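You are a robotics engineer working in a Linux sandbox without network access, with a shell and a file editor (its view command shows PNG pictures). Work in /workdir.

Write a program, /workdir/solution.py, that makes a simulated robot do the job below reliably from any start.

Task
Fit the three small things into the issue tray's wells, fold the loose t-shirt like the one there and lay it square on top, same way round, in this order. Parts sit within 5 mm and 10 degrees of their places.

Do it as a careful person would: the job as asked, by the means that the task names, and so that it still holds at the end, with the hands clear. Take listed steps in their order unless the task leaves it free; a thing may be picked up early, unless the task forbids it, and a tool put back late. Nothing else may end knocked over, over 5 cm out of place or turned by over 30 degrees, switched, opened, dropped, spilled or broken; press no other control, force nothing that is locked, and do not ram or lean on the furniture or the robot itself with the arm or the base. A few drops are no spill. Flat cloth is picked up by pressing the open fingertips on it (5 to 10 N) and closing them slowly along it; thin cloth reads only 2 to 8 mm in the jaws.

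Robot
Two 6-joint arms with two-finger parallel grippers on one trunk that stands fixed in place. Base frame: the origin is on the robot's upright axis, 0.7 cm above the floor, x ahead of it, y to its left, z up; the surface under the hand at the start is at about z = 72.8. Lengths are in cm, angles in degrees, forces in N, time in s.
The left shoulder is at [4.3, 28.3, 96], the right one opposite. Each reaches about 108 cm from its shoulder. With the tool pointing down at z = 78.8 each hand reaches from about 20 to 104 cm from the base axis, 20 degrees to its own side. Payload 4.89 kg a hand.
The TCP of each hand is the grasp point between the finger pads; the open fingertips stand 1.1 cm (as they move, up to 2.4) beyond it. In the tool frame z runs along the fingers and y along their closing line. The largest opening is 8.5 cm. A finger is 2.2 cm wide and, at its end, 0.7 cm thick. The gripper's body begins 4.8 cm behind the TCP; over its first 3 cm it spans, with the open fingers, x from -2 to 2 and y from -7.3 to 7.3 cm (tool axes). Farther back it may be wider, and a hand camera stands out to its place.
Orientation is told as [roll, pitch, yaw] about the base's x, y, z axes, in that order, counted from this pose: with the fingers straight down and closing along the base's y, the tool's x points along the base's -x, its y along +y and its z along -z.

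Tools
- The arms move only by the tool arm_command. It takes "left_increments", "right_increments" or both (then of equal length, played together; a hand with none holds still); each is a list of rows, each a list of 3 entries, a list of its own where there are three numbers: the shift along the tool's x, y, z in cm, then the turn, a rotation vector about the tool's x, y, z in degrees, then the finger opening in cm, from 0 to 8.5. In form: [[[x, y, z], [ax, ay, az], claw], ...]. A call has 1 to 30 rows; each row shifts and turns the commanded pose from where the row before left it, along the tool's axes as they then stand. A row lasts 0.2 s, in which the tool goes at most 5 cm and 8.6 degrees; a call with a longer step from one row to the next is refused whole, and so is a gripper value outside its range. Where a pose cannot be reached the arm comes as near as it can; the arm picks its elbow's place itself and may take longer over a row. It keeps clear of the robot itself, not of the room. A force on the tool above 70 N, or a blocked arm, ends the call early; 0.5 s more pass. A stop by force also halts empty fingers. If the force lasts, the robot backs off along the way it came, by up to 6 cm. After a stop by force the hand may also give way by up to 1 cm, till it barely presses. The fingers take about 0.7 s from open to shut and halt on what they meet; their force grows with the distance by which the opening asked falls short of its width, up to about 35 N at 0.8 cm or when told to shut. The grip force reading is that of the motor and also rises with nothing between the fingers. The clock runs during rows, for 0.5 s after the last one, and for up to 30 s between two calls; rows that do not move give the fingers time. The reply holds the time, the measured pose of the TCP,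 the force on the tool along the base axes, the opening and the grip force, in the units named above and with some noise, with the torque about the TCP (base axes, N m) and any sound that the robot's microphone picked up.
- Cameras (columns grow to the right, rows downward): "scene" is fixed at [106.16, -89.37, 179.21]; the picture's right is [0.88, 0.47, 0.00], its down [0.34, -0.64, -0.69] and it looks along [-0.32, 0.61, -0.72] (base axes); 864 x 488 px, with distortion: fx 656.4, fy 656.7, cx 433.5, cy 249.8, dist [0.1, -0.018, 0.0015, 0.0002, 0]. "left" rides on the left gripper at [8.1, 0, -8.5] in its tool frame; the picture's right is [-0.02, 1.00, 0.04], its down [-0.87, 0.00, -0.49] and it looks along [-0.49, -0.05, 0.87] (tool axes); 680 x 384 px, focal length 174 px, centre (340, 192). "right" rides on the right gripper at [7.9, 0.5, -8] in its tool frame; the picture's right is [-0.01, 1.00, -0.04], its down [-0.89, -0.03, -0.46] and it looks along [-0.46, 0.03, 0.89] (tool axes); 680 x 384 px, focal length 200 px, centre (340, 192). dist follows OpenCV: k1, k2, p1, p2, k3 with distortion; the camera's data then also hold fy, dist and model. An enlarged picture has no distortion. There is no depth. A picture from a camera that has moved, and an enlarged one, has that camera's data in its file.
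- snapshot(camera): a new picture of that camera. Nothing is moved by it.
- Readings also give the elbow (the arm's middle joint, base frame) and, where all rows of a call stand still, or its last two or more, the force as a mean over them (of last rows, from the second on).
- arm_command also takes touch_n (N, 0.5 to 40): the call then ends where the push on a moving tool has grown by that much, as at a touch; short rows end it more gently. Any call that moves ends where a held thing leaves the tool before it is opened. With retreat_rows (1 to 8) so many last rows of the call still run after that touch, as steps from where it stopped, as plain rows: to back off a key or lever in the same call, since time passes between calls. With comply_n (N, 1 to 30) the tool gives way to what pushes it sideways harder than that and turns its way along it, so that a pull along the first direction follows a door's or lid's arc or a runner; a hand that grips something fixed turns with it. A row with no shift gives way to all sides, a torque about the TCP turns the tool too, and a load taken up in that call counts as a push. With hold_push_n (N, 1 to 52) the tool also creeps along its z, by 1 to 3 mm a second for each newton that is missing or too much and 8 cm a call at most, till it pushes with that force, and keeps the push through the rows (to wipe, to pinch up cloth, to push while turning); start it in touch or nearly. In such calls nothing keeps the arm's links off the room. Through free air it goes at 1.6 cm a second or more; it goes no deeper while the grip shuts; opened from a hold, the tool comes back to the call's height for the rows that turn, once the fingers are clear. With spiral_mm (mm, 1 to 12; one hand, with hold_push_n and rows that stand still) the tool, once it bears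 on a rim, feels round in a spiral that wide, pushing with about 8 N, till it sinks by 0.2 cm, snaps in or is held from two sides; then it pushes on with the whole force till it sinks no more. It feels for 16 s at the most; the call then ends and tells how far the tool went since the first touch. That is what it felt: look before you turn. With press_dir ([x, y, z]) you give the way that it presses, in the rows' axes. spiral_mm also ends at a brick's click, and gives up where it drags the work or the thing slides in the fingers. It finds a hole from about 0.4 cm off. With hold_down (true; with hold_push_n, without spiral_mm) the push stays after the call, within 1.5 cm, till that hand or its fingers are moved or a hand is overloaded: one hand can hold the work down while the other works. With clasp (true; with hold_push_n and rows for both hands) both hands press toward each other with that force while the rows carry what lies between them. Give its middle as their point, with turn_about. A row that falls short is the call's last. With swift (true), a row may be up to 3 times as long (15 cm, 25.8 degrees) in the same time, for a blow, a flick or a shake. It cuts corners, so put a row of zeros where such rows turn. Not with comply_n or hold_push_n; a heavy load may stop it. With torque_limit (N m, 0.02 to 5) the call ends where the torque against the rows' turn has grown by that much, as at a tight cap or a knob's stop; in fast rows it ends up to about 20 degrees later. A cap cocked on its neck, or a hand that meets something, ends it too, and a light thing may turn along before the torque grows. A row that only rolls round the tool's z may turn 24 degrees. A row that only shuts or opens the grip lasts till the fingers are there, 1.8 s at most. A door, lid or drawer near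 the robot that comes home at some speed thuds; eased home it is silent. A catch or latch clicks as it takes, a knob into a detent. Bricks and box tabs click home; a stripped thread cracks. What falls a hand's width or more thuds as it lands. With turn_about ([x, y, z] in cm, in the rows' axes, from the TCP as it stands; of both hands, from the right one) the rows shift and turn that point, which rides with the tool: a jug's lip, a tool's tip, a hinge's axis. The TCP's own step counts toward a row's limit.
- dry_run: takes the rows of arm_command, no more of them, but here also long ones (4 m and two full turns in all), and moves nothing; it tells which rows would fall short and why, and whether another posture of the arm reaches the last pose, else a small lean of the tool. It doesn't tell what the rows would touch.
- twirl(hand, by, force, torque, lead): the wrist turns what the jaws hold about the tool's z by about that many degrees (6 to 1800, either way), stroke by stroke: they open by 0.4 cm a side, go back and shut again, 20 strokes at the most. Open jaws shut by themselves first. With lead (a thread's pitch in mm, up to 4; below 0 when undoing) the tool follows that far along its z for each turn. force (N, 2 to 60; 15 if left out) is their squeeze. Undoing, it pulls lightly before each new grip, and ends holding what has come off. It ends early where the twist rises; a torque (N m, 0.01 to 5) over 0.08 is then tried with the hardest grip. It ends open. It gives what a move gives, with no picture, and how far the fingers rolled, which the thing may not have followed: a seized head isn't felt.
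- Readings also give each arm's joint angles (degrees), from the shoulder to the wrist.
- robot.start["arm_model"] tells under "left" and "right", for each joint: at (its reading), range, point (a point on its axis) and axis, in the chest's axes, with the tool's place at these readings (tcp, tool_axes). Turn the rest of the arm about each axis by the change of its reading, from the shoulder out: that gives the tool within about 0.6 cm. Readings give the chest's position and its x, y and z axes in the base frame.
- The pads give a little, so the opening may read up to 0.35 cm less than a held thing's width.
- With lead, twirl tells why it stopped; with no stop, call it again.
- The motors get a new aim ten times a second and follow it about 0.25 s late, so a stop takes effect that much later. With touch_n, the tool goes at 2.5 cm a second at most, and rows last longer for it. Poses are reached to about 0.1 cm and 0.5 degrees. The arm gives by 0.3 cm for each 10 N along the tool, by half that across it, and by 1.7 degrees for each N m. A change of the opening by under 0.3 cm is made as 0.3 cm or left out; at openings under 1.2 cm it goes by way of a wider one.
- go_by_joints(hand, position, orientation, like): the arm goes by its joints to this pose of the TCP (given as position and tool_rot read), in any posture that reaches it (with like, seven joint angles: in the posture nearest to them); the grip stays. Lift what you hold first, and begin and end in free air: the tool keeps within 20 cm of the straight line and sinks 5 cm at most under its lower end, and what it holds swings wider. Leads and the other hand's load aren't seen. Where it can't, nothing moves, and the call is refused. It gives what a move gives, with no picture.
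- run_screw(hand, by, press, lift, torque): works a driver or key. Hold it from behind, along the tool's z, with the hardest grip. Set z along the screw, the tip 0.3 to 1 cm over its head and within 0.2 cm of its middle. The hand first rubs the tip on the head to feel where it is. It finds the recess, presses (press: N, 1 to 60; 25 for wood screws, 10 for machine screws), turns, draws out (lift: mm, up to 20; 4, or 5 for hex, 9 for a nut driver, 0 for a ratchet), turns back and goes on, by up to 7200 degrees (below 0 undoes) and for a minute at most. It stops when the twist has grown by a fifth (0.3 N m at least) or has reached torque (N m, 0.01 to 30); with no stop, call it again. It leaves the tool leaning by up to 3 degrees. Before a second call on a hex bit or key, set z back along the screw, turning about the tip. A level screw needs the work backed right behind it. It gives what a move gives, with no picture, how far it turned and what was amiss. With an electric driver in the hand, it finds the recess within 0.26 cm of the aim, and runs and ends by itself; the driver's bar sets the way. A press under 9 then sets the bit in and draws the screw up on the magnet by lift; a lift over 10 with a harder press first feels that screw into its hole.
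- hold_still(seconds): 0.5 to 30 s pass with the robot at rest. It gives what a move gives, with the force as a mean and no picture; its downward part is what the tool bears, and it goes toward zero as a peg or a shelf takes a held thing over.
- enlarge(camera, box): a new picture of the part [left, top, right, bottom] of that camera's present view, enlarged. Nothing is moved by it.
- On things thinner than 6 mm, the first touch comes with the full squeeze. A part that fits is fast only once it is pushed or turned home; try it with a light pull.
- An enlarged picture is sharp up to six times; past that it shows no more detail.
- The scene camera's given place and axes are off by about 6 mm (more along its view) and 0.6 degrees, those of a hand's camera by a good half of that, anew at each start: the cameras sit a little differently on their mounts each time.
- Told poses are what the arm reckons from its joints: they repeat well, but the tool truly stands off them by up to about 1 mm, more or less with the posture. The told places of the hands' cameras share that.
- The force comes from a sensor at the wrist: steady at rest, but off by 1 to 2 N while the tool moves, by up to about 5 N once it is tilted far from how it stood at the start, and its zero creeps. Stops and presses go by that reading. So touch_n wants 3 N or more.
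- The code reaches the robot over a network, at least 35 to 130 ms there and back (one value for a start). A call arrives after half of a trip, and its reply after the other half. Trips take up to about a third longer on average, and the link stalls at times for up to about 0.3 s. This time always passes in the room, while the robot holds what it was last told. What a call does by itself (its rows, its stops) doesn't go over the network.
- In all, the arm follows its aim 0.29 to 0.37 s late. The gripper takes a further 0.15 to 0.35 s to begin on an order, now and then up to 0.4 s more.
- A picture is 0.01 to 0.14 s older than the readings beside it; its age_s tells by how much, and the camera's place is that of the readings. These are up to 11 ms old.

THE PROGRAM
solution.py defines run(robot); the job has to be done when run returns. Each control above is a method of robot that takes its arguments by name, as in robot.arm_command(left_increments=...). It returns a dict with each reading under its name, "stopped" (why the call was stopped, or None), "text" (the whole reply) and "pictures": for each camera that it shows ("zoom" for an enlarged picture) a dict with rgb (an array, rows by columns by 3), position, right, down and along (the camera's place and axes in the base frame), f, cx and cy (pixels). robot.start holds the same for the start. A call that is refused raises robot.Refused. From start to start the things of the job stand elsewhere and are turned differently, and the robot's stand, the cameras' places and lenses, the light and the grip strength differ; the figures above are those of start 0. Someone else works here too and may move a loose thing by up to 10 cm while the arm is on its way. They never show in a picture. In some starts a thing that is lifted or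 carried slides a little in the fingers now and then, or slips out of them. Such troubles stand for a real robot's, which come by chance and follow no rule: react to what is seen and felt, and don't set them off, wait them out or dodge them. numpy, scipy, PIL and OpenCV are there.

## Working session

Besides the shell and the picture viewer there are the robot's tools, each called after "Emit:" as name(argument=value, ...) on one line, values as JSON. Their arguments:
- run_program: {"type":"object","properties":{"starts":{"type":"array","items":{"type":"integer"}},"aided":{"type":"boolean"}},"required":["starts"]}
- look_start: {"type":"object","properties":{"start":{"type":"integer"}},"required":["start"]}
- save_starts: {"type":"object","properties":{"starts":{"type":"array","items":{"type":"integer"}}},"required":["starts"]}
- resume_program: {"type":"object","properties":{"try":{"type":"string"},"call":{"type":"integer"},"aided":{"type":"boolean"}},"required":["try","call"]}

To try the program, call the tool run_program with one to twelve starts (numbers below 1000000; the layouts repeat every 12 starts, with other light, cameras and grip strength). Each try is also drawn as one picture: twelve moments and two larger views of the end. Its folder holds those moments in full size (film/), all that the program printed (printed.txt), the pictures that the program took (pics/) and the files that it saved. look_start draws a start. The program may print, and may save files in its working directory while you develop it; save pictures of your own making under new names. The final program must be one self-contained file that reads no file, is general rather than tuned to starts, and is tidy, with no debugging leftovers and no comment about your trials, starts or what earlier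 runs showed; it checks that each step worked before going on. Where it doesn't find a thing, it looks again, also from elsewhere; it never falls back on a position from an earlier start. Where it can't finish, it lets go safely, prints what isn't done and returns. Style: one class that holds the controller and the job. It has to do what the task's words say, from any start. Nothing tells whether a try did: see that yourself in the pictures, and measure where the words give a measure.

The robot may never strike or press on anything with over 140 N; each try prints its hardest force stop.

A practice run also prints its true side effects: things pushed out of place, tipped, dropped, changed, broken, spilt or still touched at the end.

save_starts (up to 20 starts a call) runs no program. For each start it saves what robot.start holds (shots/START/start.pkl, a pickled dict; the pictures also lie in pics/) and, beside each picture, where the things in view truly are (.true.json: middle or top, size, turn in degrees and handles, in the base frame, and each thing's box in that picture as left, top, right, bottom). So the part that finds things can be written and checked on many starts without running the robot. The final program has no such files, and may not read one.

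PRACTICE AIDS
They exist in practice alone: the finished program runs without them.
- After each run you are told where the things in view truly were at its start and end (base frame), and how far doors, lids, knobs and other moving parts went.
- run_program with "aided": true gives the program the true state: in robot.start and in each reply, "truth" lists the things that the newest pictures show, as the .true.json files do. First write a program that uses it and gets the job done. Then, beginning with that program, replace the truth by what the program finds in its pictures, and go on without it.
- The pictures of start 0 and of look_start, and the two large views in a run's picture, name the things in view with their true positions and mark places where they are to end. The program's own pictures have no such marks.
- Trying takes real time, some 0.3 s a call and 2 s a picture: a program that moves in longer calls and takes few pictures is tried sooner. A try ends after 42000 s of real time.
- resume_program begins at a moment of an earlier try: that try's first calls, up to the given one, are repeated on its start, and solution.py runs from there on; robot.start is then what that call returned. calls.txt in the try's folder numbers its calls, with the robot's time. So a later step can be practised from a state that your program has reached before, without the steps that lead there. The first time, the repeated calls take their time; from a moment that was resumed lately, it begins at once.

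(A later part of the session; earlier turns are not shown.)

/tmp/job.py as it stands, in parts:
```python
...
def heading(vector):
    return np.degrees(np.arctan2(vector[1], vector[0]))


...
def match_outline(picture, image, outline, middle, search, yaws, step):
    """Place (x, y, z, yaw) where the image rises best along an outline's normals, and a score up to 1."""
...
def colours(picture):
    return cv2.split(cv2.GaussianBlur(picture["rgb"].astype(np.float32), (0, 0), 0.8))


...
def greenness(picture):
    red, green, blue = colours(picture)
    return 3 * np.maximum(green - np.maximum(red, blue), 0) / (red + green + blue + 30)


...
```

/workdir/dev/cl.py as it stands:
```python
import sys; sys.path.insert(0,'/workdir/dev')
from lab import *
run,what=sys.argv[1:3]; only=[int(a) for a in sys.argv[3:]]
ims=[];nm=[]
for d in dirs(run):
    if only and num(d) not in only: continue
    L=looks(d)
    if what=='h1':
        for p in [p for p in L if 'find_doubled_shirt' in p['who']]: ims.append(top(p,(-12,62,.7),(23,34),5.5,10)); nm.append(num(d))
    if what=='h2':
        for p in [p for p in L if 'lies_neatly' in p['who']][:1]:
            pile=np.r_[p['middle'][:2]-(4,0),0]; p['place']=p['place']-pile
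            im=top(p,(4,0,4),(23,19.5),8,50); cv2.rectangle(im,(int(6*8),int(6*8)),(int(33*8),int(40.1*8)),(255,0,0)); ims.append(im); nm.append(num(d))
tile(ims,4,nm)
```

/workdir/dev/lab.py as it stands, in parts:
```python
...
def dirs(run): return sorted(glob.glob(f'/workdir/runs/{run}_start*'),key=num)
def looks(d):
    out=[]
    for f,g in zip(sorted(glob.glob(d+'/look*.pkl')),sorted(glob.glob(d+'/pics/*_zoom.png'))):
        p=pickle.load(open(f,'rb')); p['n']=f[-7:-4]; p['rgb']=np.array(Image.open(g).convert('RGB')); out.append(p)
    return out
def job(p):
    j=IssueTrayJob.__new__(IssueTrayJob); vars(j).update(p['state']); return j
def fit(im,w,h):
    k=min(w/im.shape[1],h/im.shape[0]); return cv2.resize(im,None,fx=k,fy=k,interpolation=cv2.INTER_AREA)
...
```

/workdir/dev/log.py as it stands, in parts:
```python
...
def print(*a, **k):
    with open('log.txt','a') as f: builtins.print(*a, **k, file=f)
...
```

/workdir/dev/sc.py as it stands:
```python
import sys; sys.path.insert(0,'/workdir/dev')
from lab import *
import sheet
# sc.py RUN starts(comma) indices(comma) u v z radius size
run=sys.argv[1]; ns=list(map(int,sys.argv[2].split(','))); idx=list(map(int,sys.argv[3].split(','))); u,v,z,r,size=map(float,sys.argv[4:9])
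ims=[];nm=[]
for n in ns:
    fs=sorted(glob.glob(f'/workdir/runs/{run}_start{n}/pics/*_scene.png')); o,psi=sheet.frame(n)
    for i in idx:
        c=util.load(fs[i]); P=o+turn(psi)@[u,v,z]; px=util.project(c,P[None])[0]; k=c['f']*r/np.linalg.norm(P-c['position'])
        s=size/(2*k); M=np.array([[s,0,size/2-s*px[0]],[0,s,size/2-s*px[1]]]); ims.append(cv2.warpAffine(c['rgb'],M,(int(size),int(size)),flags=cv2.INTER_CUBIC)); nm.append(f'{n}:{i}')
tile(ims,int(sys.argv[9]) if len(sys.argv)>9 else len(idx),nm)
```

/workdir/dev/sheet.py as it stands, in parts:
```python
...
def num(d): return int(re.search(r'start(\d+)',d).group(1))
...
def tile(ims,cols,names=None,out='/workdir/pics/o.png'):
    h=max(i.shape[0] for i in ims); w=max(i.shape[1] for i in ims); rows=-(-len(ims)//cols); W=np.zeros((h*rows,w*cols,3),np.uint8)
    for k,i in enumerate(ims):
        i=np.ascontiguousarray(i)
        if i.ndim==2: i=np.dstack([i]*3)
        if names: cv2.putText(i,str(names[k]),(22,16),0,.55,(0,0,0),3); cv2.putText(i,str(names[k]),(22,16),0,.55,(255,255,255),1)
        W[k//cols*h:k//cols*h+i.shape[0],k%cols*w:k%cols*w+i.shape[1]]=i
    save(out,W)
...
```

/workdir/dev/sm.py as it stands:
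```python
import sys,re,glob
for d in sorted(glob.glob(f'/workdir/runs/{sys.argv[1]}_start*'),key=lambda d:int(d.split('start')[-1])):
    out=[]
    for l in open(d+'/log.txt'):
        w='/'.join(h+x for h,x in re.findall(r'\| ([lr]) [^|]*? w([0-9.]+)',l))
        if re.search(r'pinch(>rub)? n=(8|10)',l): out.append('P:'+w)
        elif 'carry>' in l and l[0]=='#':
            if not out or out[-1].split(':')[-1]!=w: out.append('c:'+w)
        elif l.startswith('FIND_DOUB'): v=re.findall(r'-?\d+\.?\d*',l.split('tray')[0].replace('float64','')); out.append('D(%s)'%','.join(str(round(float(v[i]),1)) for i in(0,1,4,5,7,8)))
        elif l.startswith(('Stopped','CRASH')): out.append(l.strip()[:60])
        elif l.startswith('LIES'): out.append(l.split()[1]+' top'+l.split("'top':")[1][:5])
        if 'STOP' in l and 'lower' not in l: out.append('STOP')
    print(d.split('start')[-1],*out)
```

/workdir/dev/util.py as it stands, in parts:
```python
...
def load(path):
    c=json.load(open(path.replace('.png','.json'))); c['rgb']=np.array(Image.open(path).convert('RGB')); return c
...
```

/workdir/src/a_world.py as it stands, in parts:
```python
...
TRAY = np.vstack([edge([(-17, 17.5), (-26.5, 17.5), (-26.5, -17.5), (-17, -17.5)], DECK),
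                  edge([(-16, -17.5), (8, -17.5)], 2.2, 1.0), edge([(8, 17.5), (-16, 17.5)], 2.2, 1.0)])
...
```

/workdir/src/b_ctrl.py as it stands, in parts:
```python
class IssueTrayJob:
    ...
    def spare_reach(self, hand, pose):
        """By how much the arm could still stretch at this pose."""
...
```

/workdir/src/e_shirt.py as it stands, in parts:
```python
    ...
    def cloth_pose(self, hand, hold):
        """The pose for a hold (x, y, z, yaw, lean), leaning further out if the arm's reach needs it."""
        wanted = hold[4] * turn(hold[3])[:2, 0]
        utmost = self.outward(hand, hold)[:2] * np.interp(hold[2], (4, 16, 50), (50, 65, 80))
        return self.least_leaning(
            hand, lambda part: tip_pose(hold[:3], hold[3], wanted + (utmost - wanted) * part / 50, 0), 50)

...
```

```bash
cd /workdir; python3 dev/sm.py 017; for d in runs/017_start*; do echo ${d##*start} $(grep -h STEREO $d/log.txt | sed "s/.*'top': \([0-9.]*\).*/\1/") $(grep -h -E "FIND_TRAY" $d/log.txt | sed -e 's/FIND_TRAY None tray//' -e 's/true.*//' | tr -s ' '); done; python3 dev/cl.py 017 h1; cp pics/o.png pics/o2.png; python3 dev/cl.py 017 h2
```

```text
84 P:l0.23/r0.4 c:l0.23/r0.36 D(6.2,62.1,4.9,60.2,-4.0,-28.8) P:l0.79/r0.65 c:l0.76/r0.59 c:l0.68/r0.59 c:l0.59/r0.59 c:l0.52/r0.59 True top 7.4,
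85 P:l0.35/r0.33 c:l0.33/r0.33 D(6.1,61.9,5.5,66.8,-6.0,-27.2) P:l0.79/r0.35 P:r0.4 P:r0.79 c:l0.77/r0.73 c:l0.73/r0.73 c:l0.68/r0.73 False top 8.1,
86 P:l0.29/r0.35 D(6.0,61.9,5.5,61.1,-2.0,-28.4) P:l0.83/r0.8 c:l0.77/r0.77 c:l0.67/r0.77 c:l0.64/r0.77 True top 6.0,
87 P:l0.29/r0.35 D(6.4,62.0,5.8,60.2,-3.0,-28.0) P:l0.72/r0.67 c:l0.64/r0.67 c:l0.51/r0.67 True top 6.0,
88 P:l0.32/r0.36 c:l0.29/r0.36 D(6.2,61.3,5.5,60.2,-1.5,-27.6) P:l0.76/r0.76 c:l0.76/r0.68 c:l0.68/r0.68 c:l0.65/r0.68 c:l0.61/r0.68 True top 5.7,
89 STOP P:l0.33/r0.33 D(6.3,61.9,4.9,60.8,-1.0,-28.8) P:l0.84/r0.69 c:l0.75/r0.69 c:l0.63/r0.69 c:l0.6/r0.69 True top 7.5,
90 P:l0.31/r0.47 c:l0.29/r0.44 D(6.0,62.2,7.0,60.8,-3.0,-26.8) P:l0.75/r0.75 c:l0.73/r0.73 c:l0.65/r0.73 c:l0.52/r0.73 True top 5.9,
91 P:l0.33/r0.33 D(6.0,62.0,5.8,61.1,-1.5,-28.4) P:l0.75/r0.53 P:r0.65 c:l0.72/r0.65 c:l0.6/r0.65 c:l0.53/r0.65 True top 7.0,
92 P:l0.32/r0.4 D(6.3,61.9,5.5,60.8,-2.0,-28.2) Stopped: the tray could not be drawn nearer
93 P:l0.29/r0.36 D(5.8,61.8,6.7,61.7,-1.0,-27.8) P:l0.83/r0.6 P:r0.81 c:l0.81/r0.81 c:l0.75/r0.75 c:l0.73/r0.75 True top 7.1,
94 P:l0.25/r0.37 c:l0.19/r0.37 D(6.4,61.7,5.8,59.6,-3.0,-27.6) P:l0.81/r0.65 c:l0.78/r0.59 c:l0.71/r0.59 c:l0.68/r0.59 True top 5.6,
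95 P:l0.16/r0.31 D(5.8,61.5,6.4,58.7,-4.5,-28.2) STOP Stopped: an arm did not get to its place (stopped in row 13 
84 8.5 7.4 [-11.4 13.23 -0. -0.88] [-0.78 -0.65 -0. -1.65] [ 0.11 0.02 -0. -0.86] [-0.07 0.27 -0. 0.38]
85 9.2 8.1 [-10.68 13.45 -0. 1.63] [-0.07 -0.24 -0. -0.23]
86 6.9 6.0 [-10.99 13.48 -0. 0.57] [-0.26 -0.13 0. -0.39] [ 0.09 0.08 0. -0.05]
87 7.0 6.0 [-11.1 13.34 -0. 0.71] [-0.1 -0.12 -0. -0.54]
88 6.4 5.7 [-10.85 13.35 -0. 0.77] [-0.32 0.03 -0. -0.4 ] [ 0.08 -0.02 -0. 0.05]
89 8.0 7.5 [ 0.02 -0.04 0. -0.07] [-10.97 13.32 0. 0.81] [-0.13 -0.21 0. -0.47]
90 6.9 5.9 [-10.84 13.65 -0. 1.11] [-0.36 0.1 -0. -0.45] [ 0.36 -0.06 -0. 0.69] [ 0.02 0.15 -0. -0.07]
91 7.4 7.0 [-10.86 13.24 -0. 0.82] [-0.25 -0.17 -0. -0.65] [ 0.11 -0.1 -0. 0.23]
92 [-1.27 13.77 0. 1.13] [-8.76 15.74 0. 8.57] [-8.79 15.78 0. 8.72] [-0.67 -0.58 -0. -2.48] [-0.09 -0.05 -0. -0.37]
93 7.3 7.1 [-10.97 13.36 -0. 1.06] [-0.08 -0.19 -0. -0.52]
94 6.9 5.6 [-10.8 13.29 -0. 0.8 ] [-0.21 -0. -0. -0.13]
95 [-11.06 13.33 -0. 0.36] [-0.28 -0.07 -0. -0.2 ] [ 0.08 -0.08 -0. -0.48]
```

View /workdir/pics/o2.png

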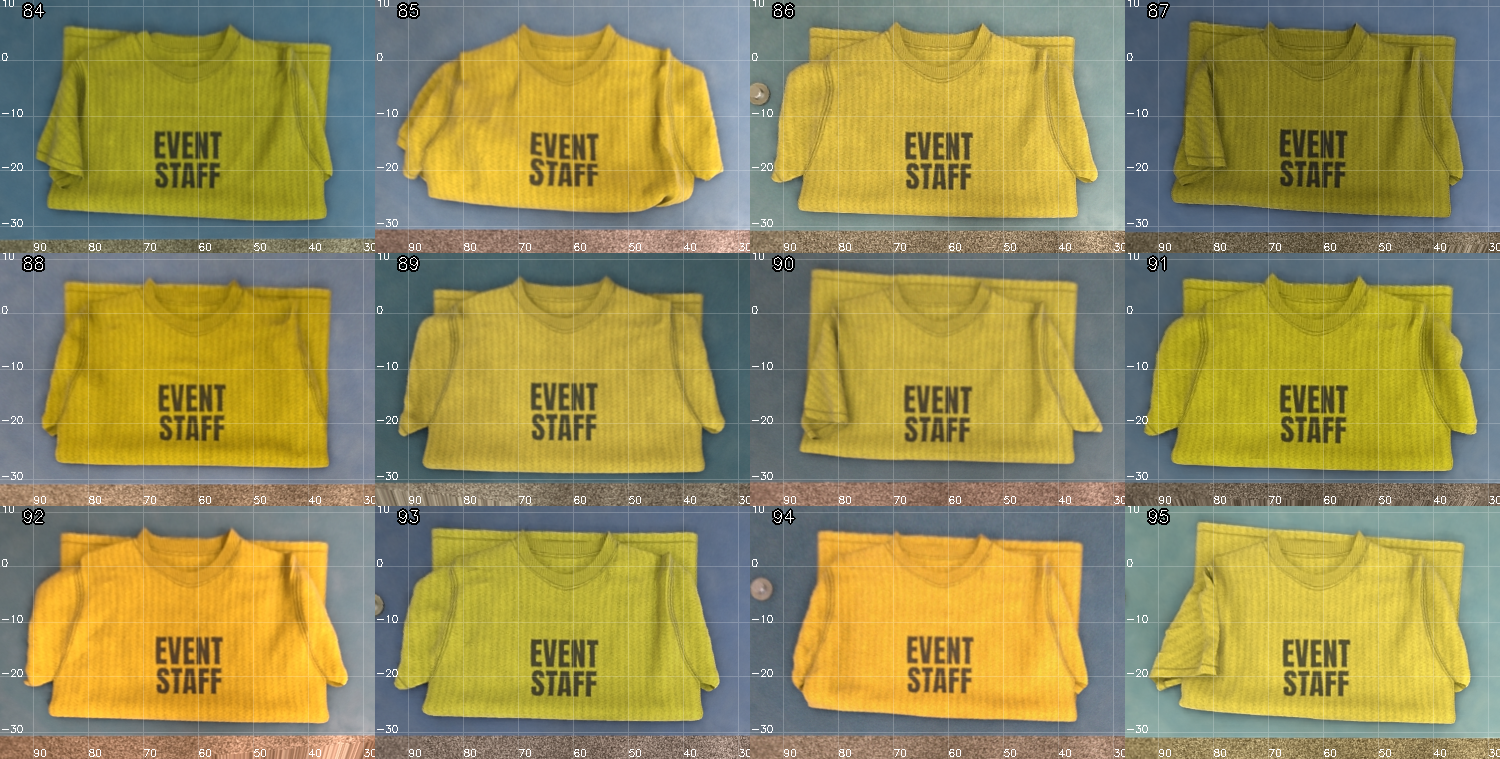

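View /workdir/pics/o.png

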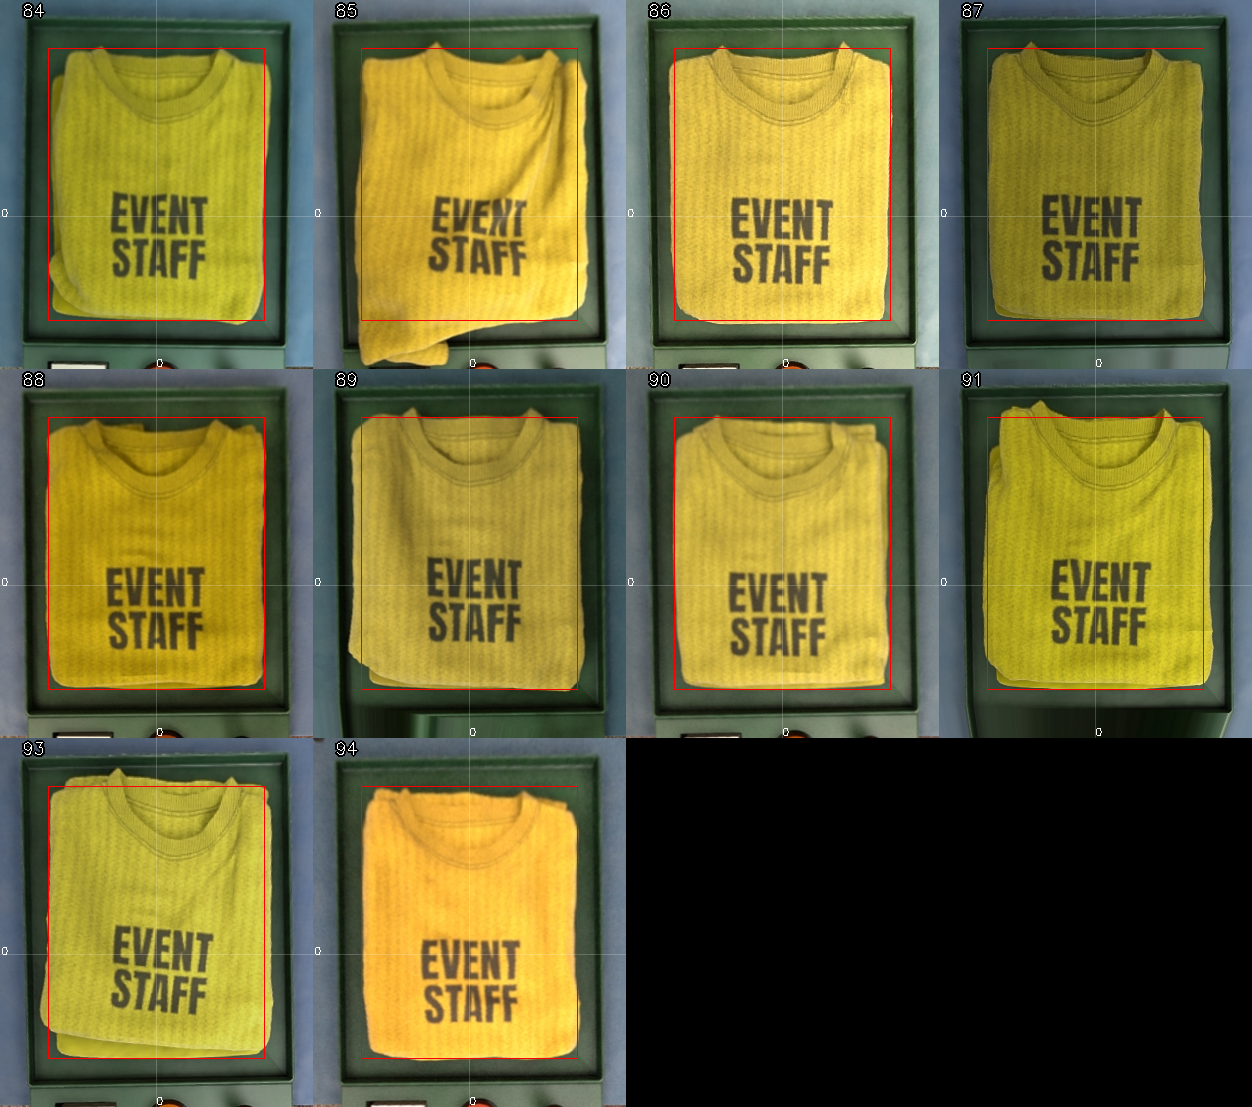

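```bash
cd /workdir; f() { sed -e 's/\[[0-9]*s t=[0-9.]*\]//' -e 's/FIND_TRAY None//' | cut -c1-$1; }; echo 92; grep -E "slide_tray|FIND_TRAY|SURVEY" runs/017_start92/log.txt | grep -v -E "let_go|find_tray>look" | head -14 | f 170; echo 95; grep -B2 -A3 STOP runs/017_start95/log.txt | f 420; echo 89;  grep -B1 -A1 STOP runs/017_start89/log.txt | f 260; echo 85; grep -E "CARRY|rub" runs/017_start85/log.txt | head -4 | f 200;  grep -E "CARRY|rub" runs/017_start86/log.txt | head -4 | f 200; python3 dev/sc.py 017 85,86 1,2,3 -10 60 8 42 330
```

```text
92
SURVEY None tray [0. 0. 0. 0.] true [  0.06  -0.     0.06 -90.25   0.  ]
#93  draw_tray>slide_tray>go n=11 | r [-13.0, 17.3, 15.2, 0.1, -0.3, 0.2] F[0.2, 0.3, 0.5] w2.6
#94  draw_tray>slide_tray>lower n=2 | r [-13.1, 17.3, 6.3, 0.1, 0.1, -0.2] F[0.1, -0.3, 0.5] w2.6
#95  draw_tray>slide_tray>lower n=8 | r [-13.0, 17.3, 3.3, 0.1, 0.1, -0.2] F[0.5, -0.1, 0.8] w2.6
#96  stack_shirt>draw_tray>slide_tray>grip n=1 | r [-13.0, 17.3, 3.3, 0.1, 0.1, -0.1] F[0.7, 1.3, 0.8] w0.4
#97  stack_shirt>draw_tray>slide_tray n=15 | r [-24.3, 30.6, 3.3, 0.6, 0.4, -0.4] F[4.0, -7.2, 0.5] w0.4
 tray [-1.27 13.77  0.    1.13] true [-11.01  13.49   0.06 -89.25   0.  ]
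#104  draw_tray>slide_tray>go n=8 | r [-14.7, 30.8, 15.4, 1.4, -0.0, 0.1] F[0.1, 0.1, 0.6] w2.56
#105  draw_tray>slide_tray>lower n=2 | r [-14.6, 30.8, 6.3, 1.4, -0.0, 0.1] F[0.0, 0.3, 1.0] w2.56
#106  draw_tray>slide_tray>lower n=8 | r [-14.6, 30.8, 3.2, 0.9, -0.0, 0.1] F[0.3, 0.2, 0.8] w2.56
#107  stack_shirt>draw_tray>slide_tray>grip n=1 | r [-14.7, 30.8, 3.2, 1.0, -0.0, -0.0] F[-0.9, -2.3, 0.9] w0.4
#108  stack_shirt>draw_tray>slide_tray n=9 | r [-24.3, 30.8, 3.2, 1.5, 0.5, 0.1] F[7.1, 0.9, 0.5] w0.68
 tray [-8.76 15.74  0.    8.57] true [-18.34  14.23   0.06 -81.25   0.  ]
#115  draw_tray>slide_tray>go n=8 | r [-24.2, 30.8, 15.2, 8.9, 0.1, 0.0] F[0.0, 0.0, 0.7] w2.6
95
FIND_PILE [-10.66  13.33  -0.     0.86] tray [-11.06  13.33  -0.     0.36] true [-11.08  13.4    0.02 -89.27   0.  ]
PINCH [-25.7  48.2   0.6] [ 0.2 48.2  0.6] 0 {'left': 6.0, 'right': 6.0} 4
#104  pinch>pinch>go n=13 | l [-26.8, 53.9, 12.2, 0.1, -0.1, 0.4] F[0.1, -0.4, 1.4] w6.01 | r [-0.7, 44.2, 12.7, 0.3, 23.5, -0.2] F[0.1, -2.6, -0.7] w6.03 STOP stopped in row 13 (left hand): the arm was blocked (arm near the other arm); the commanded pose is now the measured one ('NOTE', 'stops so far', 1)
Stopped: an arm did not get to its place (stopped in row 13 (left hand): the arm was blocked (arm near the other arm); the commanded pose is now the measured one)
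#105  tidy_up>park_left>go n=12 | l [-33.4, 98.1, 36.4, 0.0, 0.1, 0.0] F[-0.2, -0.1, 0.5] w8.53 ('NOTE', 'stops so far', 1)
#106  return_tray>slide_tray>go n=7 | r [-24.1, 30.5, 15.3, 0.3, 0.1, 0.1] F[-0.1, 0.1, -0.4] w2.65 ('NOTE', 'stops so far', 1)
89
#25  work>seat>grasp>grip n=1 | r [4.5, 30.2, 7.4, 19.9, -0.1, -0.0] F[-0.1, -0.3, 1.1] w2.67
#26  work>seat>bring_to_well n=18 | r [0.3, 23.7, 12.4, 19.9, 0.1, 0.1] F[-0.8, 0.0, 0.5] w1.71 STOP stopped in row 5 (right hand): the held thing left the tool; the commanded pose is now the measured one
#27  seat>bring_to_well>let_go>grip n=1 | r [0.3, 23.7, 12.4, 19.9, -0.0, 0.1] F[-0.1, -0.2, 0.5] w4.11
--
#89  seat>bring_to_well>lower n=1 | r [-21.6, -1.0, 6.5, 14.9, 0.3, -0.0] F[-1.0, 0.2, -0.4] w5.19
#90  seat>bring_to_well>lower n=8 | r [-21.5, -1.0, 3.7, 14.9, 0.6, -0.3] F[-0.5, -0.3, 0.2] w5.19 STOP stopped in row 8 (right hand): the force on the tool changed by as much as was asked; the commanded pose now lies on the row's line, as far along as the too
#91  seat>bring_to_well>let_go>grip n=1 | r [-21.5, -1.0, 3.7, 14.9, 0.6, -0.3] F[-0.9, -0.1, 0.4] w6.81
85
#81  straighten>pinch>pinch>rub n=8 | l [12.5, 68.7, 2.9, -22.4, 15.9, -6.5] F[-2.7, -0.8, 4.3] w0.35 | r [-2.3, 33.9, 2.8, -22.1, 0.1, 0.6] F[0.2, 2.0, 3.4] w0.33
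CARRY {'oc': [[-11.5, 79.7, 2.2], [4.2, 73.0, 0.3], [-14.2, 44.1, 11.3], [-17.0, 84.4, 10.5]], 'neck': [-15.6, 61.3, 23.0], 'top': 27.3, 'co': [[-20.0, 36.3], [-16.9, 36.7], [-10.3, 87.1], [-26.4, 87.
CARRY {'oc': [[-18.7, 76.4, 2.2], [-4.6, 66.6, 0.3], [-33.0, 42.7, 7.6], [-37.6, 87.1, 7.0]], 'neck': [-34.5, 61.3, 19.6], 'top': 23.4, 'co': [[-38.6, 35.9], [-16.7, 51.3], [-15.9, 83.6], [-40.8, 86.8
CARRY {'oc': [[-17.3, 76.6, 2.0], [-3.0, 67.2, 0.2], [-10.6, 42.1, 0.2], [-13.2, 88.6, 0.2]], 'neck': [4.2, 61.3, 0.3], 'top': 5.3, 'co': [[-2.4, 38.0], [1.9, 79.9], [-21.6, 89.0], [-20.2, 32.9]]}
#81  straighten>pinch>pinch>rub n=8 | l [11.8, 68.9, 3.1, -21.9, 28.0, -11.5] F[-1.0, -0.6, 4.6] w0.29 | r [-2.6, 33.9, 2.9, -22.0, -0.0, -0.0] F[0.4, 0.7, 3.8] w0.35
CARRY {'oc': [[17.0, 84.8, 0.3], [15.7, 36.2, 0.4], [-18.0, 46.7, 10.1], [-17.0, 77.9, 11.6]], 'neck': [-15.5, 61.7, 22.6], 'top': 27.6, 'co': [[15.7, 36.2], [17.0, 84.8], [-20.6, 89.7], [-21.5, 34.3]
CARRY {'oc': [[4.4, 85.3, 0.4], [3.4, 37.1, 0.4], [-34.3, 46.4, 7.2], [-33.8, 78.6, 8.2]], 'neck': [-34.4, 61.8, 19.3], 'top': 23.8, 'co': [[3.4, 37.1], [4.4, 85.3], [-37.7, 90.3], [-36.8, 32.6]]}
CARRY {'oc': [[5.4, 85.3, 0.3], [4.0, 37.1, 0.4], [-12.0, 44.8, 0.7], [-9.4, 82.3, 0.7]], 'neck': [4.0, 61.8, 0.9], 'top': 3.5, 'co': [[4.0, 37.1], [5.4, 85.3], [-27.3, 86.4], [-28.4, 36.8]]}
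```

View /workdir/pics/o.png

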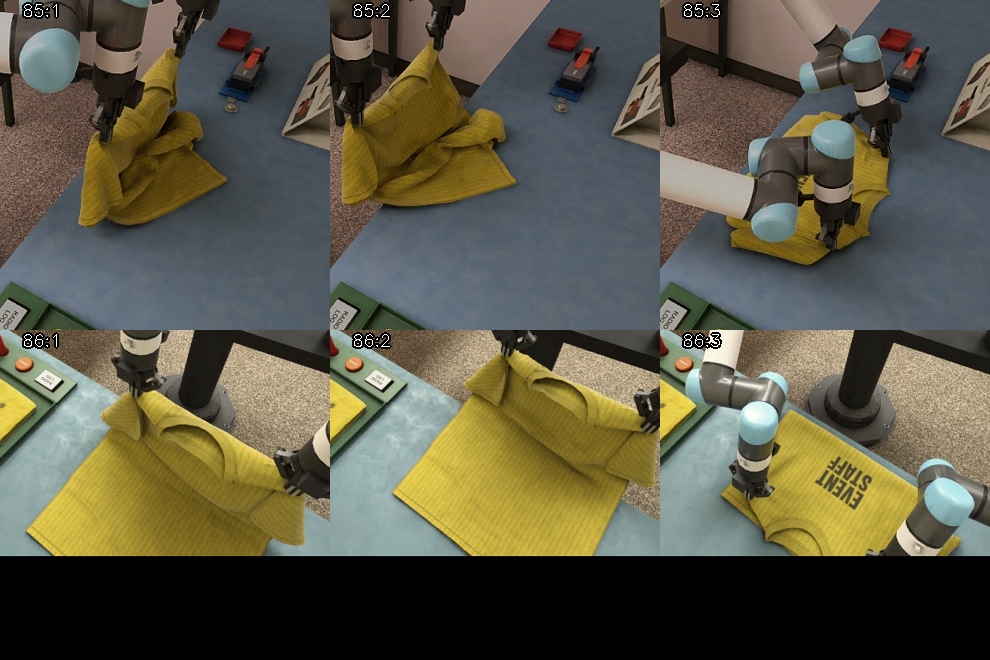

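```bash
cd /workdir; python3 - <<'EOF'
import sys; sys.path.insert(0,'/workdir/dev')
from lab import *
L=[p for p in looks('/workdir/runs/017_start92') if 'find_tray' in p['who']]
ims=[]
for p in L[:2]:
    g=greenness(p); ims+=[fit(p['rgb'],450,300),fit(np.clip(g*400,0,255).astype(np.uint8),450,300)]
    t=p['state']['tray']; print(t,match_outline(p,g,TRAY,t[:3],(3,3),t[3]+np.arange(-6,7),.12))
tile(ims,2)
EOF
```

```text
[-11.32  13.25   0.     0.  ] (array([-10.72,  13.37,   0.  ,   1.  ]), np.float32(0.4377188))
[-11.32  13.25   0.     0.  ] (array([-10.6 ,  13.37,   0.  ,   1.  ]), np.float32(0.433491))
```

View /workdir/pics/o.png

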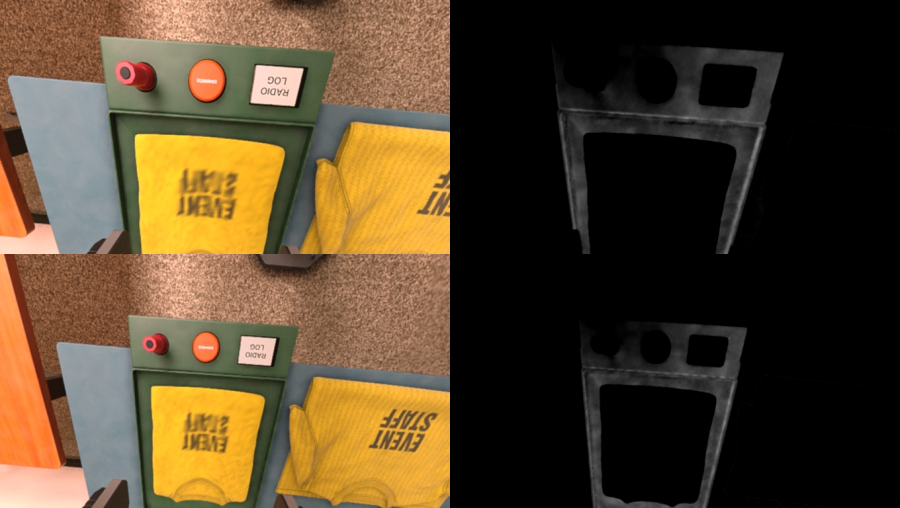

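```bash
cd /workdir; cat > /tmp/t.py <<'EOF'
import sys; sys.path.insert(0,'/workdir/dev')
from lab import *
from multiprocessing import Pool
def g1(p):
    r,g,b=colours(p); return 0.5*np.log((g+20)**2/(r+20)/(b+20))
def g2(p):
    r,g,b=colours(p); return 0.3*np.log((g+20)**2/(r+20)/(b+20))
def g3(p):
    r,g,b=np.log(np.array(colours(p))+20); return g-0.6*r-0.4*b
def one(d):
    out=[]
    for p in looks(d):
        if 'find_tray' not in p['who']: continue
        t=p['truth']['issue tray']; c=(np.r_[t['centre'][:2],0]-p['origin'])@p['frame']; g=np.r_[c[:2],0,t['yaw']-heading(p['frame'][:,0])+90]
        row=[num(d)]
        for sh in (greenness,g1,g2,g3):
            pl,sc=match_outline(p,sh(p),TRAY,g[:3],(3,3),g[3]+np.arange(-3,4),.12)
            f=job(p).fit([p],sh,TRAY,g,(3,3),g[3]+np.arange(-3,4),0.2)
            row+=[sc,*((f-g)[[0,1,3]] if f is not None else [9,9,9])]
        out.append(row)
    return out
R=np.array(sum(Pool(8).map(one,dirs('015')+dirs('017')),[])); print(len(R))
for k in range(4):
    A=R[:,1+4*k:5+4*k]; print('score',np.percentile(A[:,0],[0,5,50]),'fails',(A[:,1]==9).sum(),'err mean',A[A[:,1]<9,1:].mean(0),'sd',A[A[:,1]<9,1:].std(0),'max',abs(A[A[:,1]<9,1:]).max(0))
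EOF
OMP_NUM_THREADS=1 python3 /tmp/t.py
```

```text
78
score [0.3  0.36 0.65] fails 0 err mean [ 0.19 -0.06 -0.16] sd [0.57 0.12 0.46] max [2.67 0.35 1.88]
score [0.33 0.47 0.62] fails 1 err mean [ 0.09 -0.07 -0.19] sd [0.46 0.13 0.44] max [3.11 0.39 1.97]
score [0.27 0.36 0.5 ] fails 2 err mean [ 0.04 -0.07 -0.19] sd [0.3  0.13 0.44] max [1.8  0.37 1.97]
score [0.31 0.43 0.62] fails 2 err mean [ 0.06 -0.08 -0.2 ] sd [0.41 0.11 0.45] max [3.12 0.38 2.02]
```

```bash
cd /workdir; cat >> /tmp/t.py <<'EOF'
print(R[np.argsort(R[:,5])[:6],:9])
ims=[];nm=[]
for run,n in(('017',92),('017',86),('017',89),('015',58)):
    p=[p for p in looks(f'/workdir/runs/{run}_start{n}') if 'find_tray' in p['who']]; p=p[0 if n in(92,58) else -1]
    g=g1(p); ims+=[fit(p['rgb'],330,300),fit(np.clip((g-np.median(g))*400+90,0,255).astype(np.uint8),330,300)]; nm+=[n,n]
tile(ims,4,nm)
EOF
OMP_NUM_THREADS=1 python3 /tmp/t.py | tail -6
```

```text
[[92.    0.31  2.58 -0.28 -1.    0.33  9.    9.    9.  ]
 [92.    0.3   2.67  0.   -0.06  0.33  3.11 -0.01 -0.26]
 [92.    0.31  2.6   0.27 -0.12  0.36  1.77  0.33  0.17]
 [92.    0.31  2.6   0.29 -0.13  0.37  1.92  0.39  0.22]
 [77.    0.63  0.05  0.02 -0.25  0.49  0.01 -0.   -0.32]
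 [91.    0.62  0.13  0.03  0.14  0.56  0.1   0.02  0.12]]
```

View /workdir/pics/o.png

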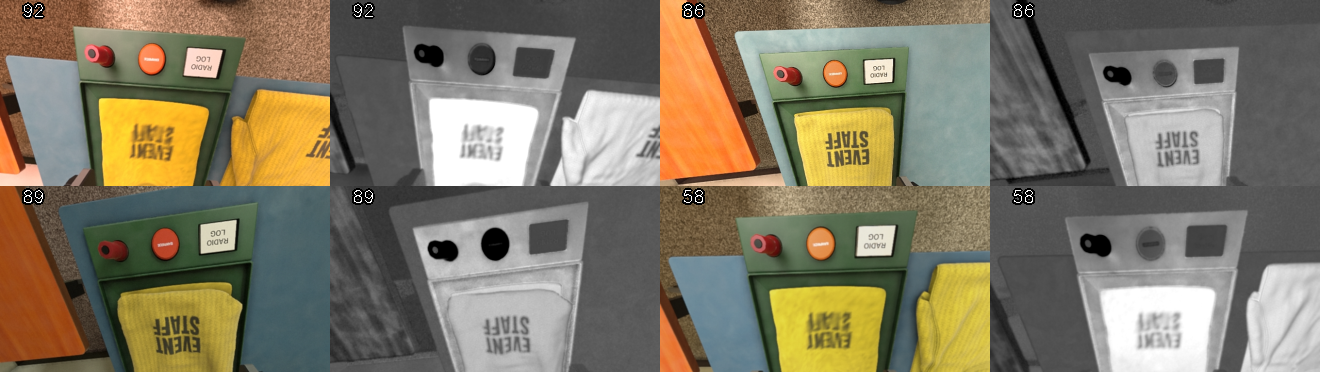

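```bash
cd /workdir; cat > /tmp/t2.py <<'EOF'
import sys; sys.path.insert(0,'/workdir/dev')
from lab import *
for d in dirs('017'):
    j=job(pickle.load(open(sorted(glob.glob(d+'/look*.pkl'))[-1],'rb'))); row=[]
    for z in(64,56):
        for h,y in(('left',80),('right',44)):
            best=-99
            for x in np.arange(-20,25,1.):
                p=j.cloth_pose(h,np.array([x,y,z,0,0.]))
                if j.spare_reach(h,p)>1: best=x
            row.append(best)
    print(num(d),j.origin.round(0),*row)
EOF
python3 /tmp/t2.py
```

```text
84 [ 85. -48.  73.] 11.0 9.0 15.0 13.0
85 [ 87. -42.  74.] 16.0 8.0 20.0 12.0
86 [ 81. -52.  73.] 11.0 13.0 15.0 17.0
87 [ 87. -48.  73.] 13.0 9.0 16.0 13.0
88 [ 89. -44.  73.] 16.0 8.0 19.0 12.0
89 [ 81. -54.  74.] 12.0 15.0 15.0 19.0
90 [ 87. -47.  73.] 15.0 10.0 18.0 14.0
91 [ 87. -46.  74.] 14.0 8.0 18.0 12.0
92 [ 82. -52.  74.] 13.0 14.0 17.0 18.0
93 [ 85. -48.  73.] 12.0 10.0 15.0 14.0
94 [ 86. -46.  73.] 15.0 10.0 18.0 14.0
95 [ 91. -37.  74.] 19.0 4.0 22.0 8.0
```

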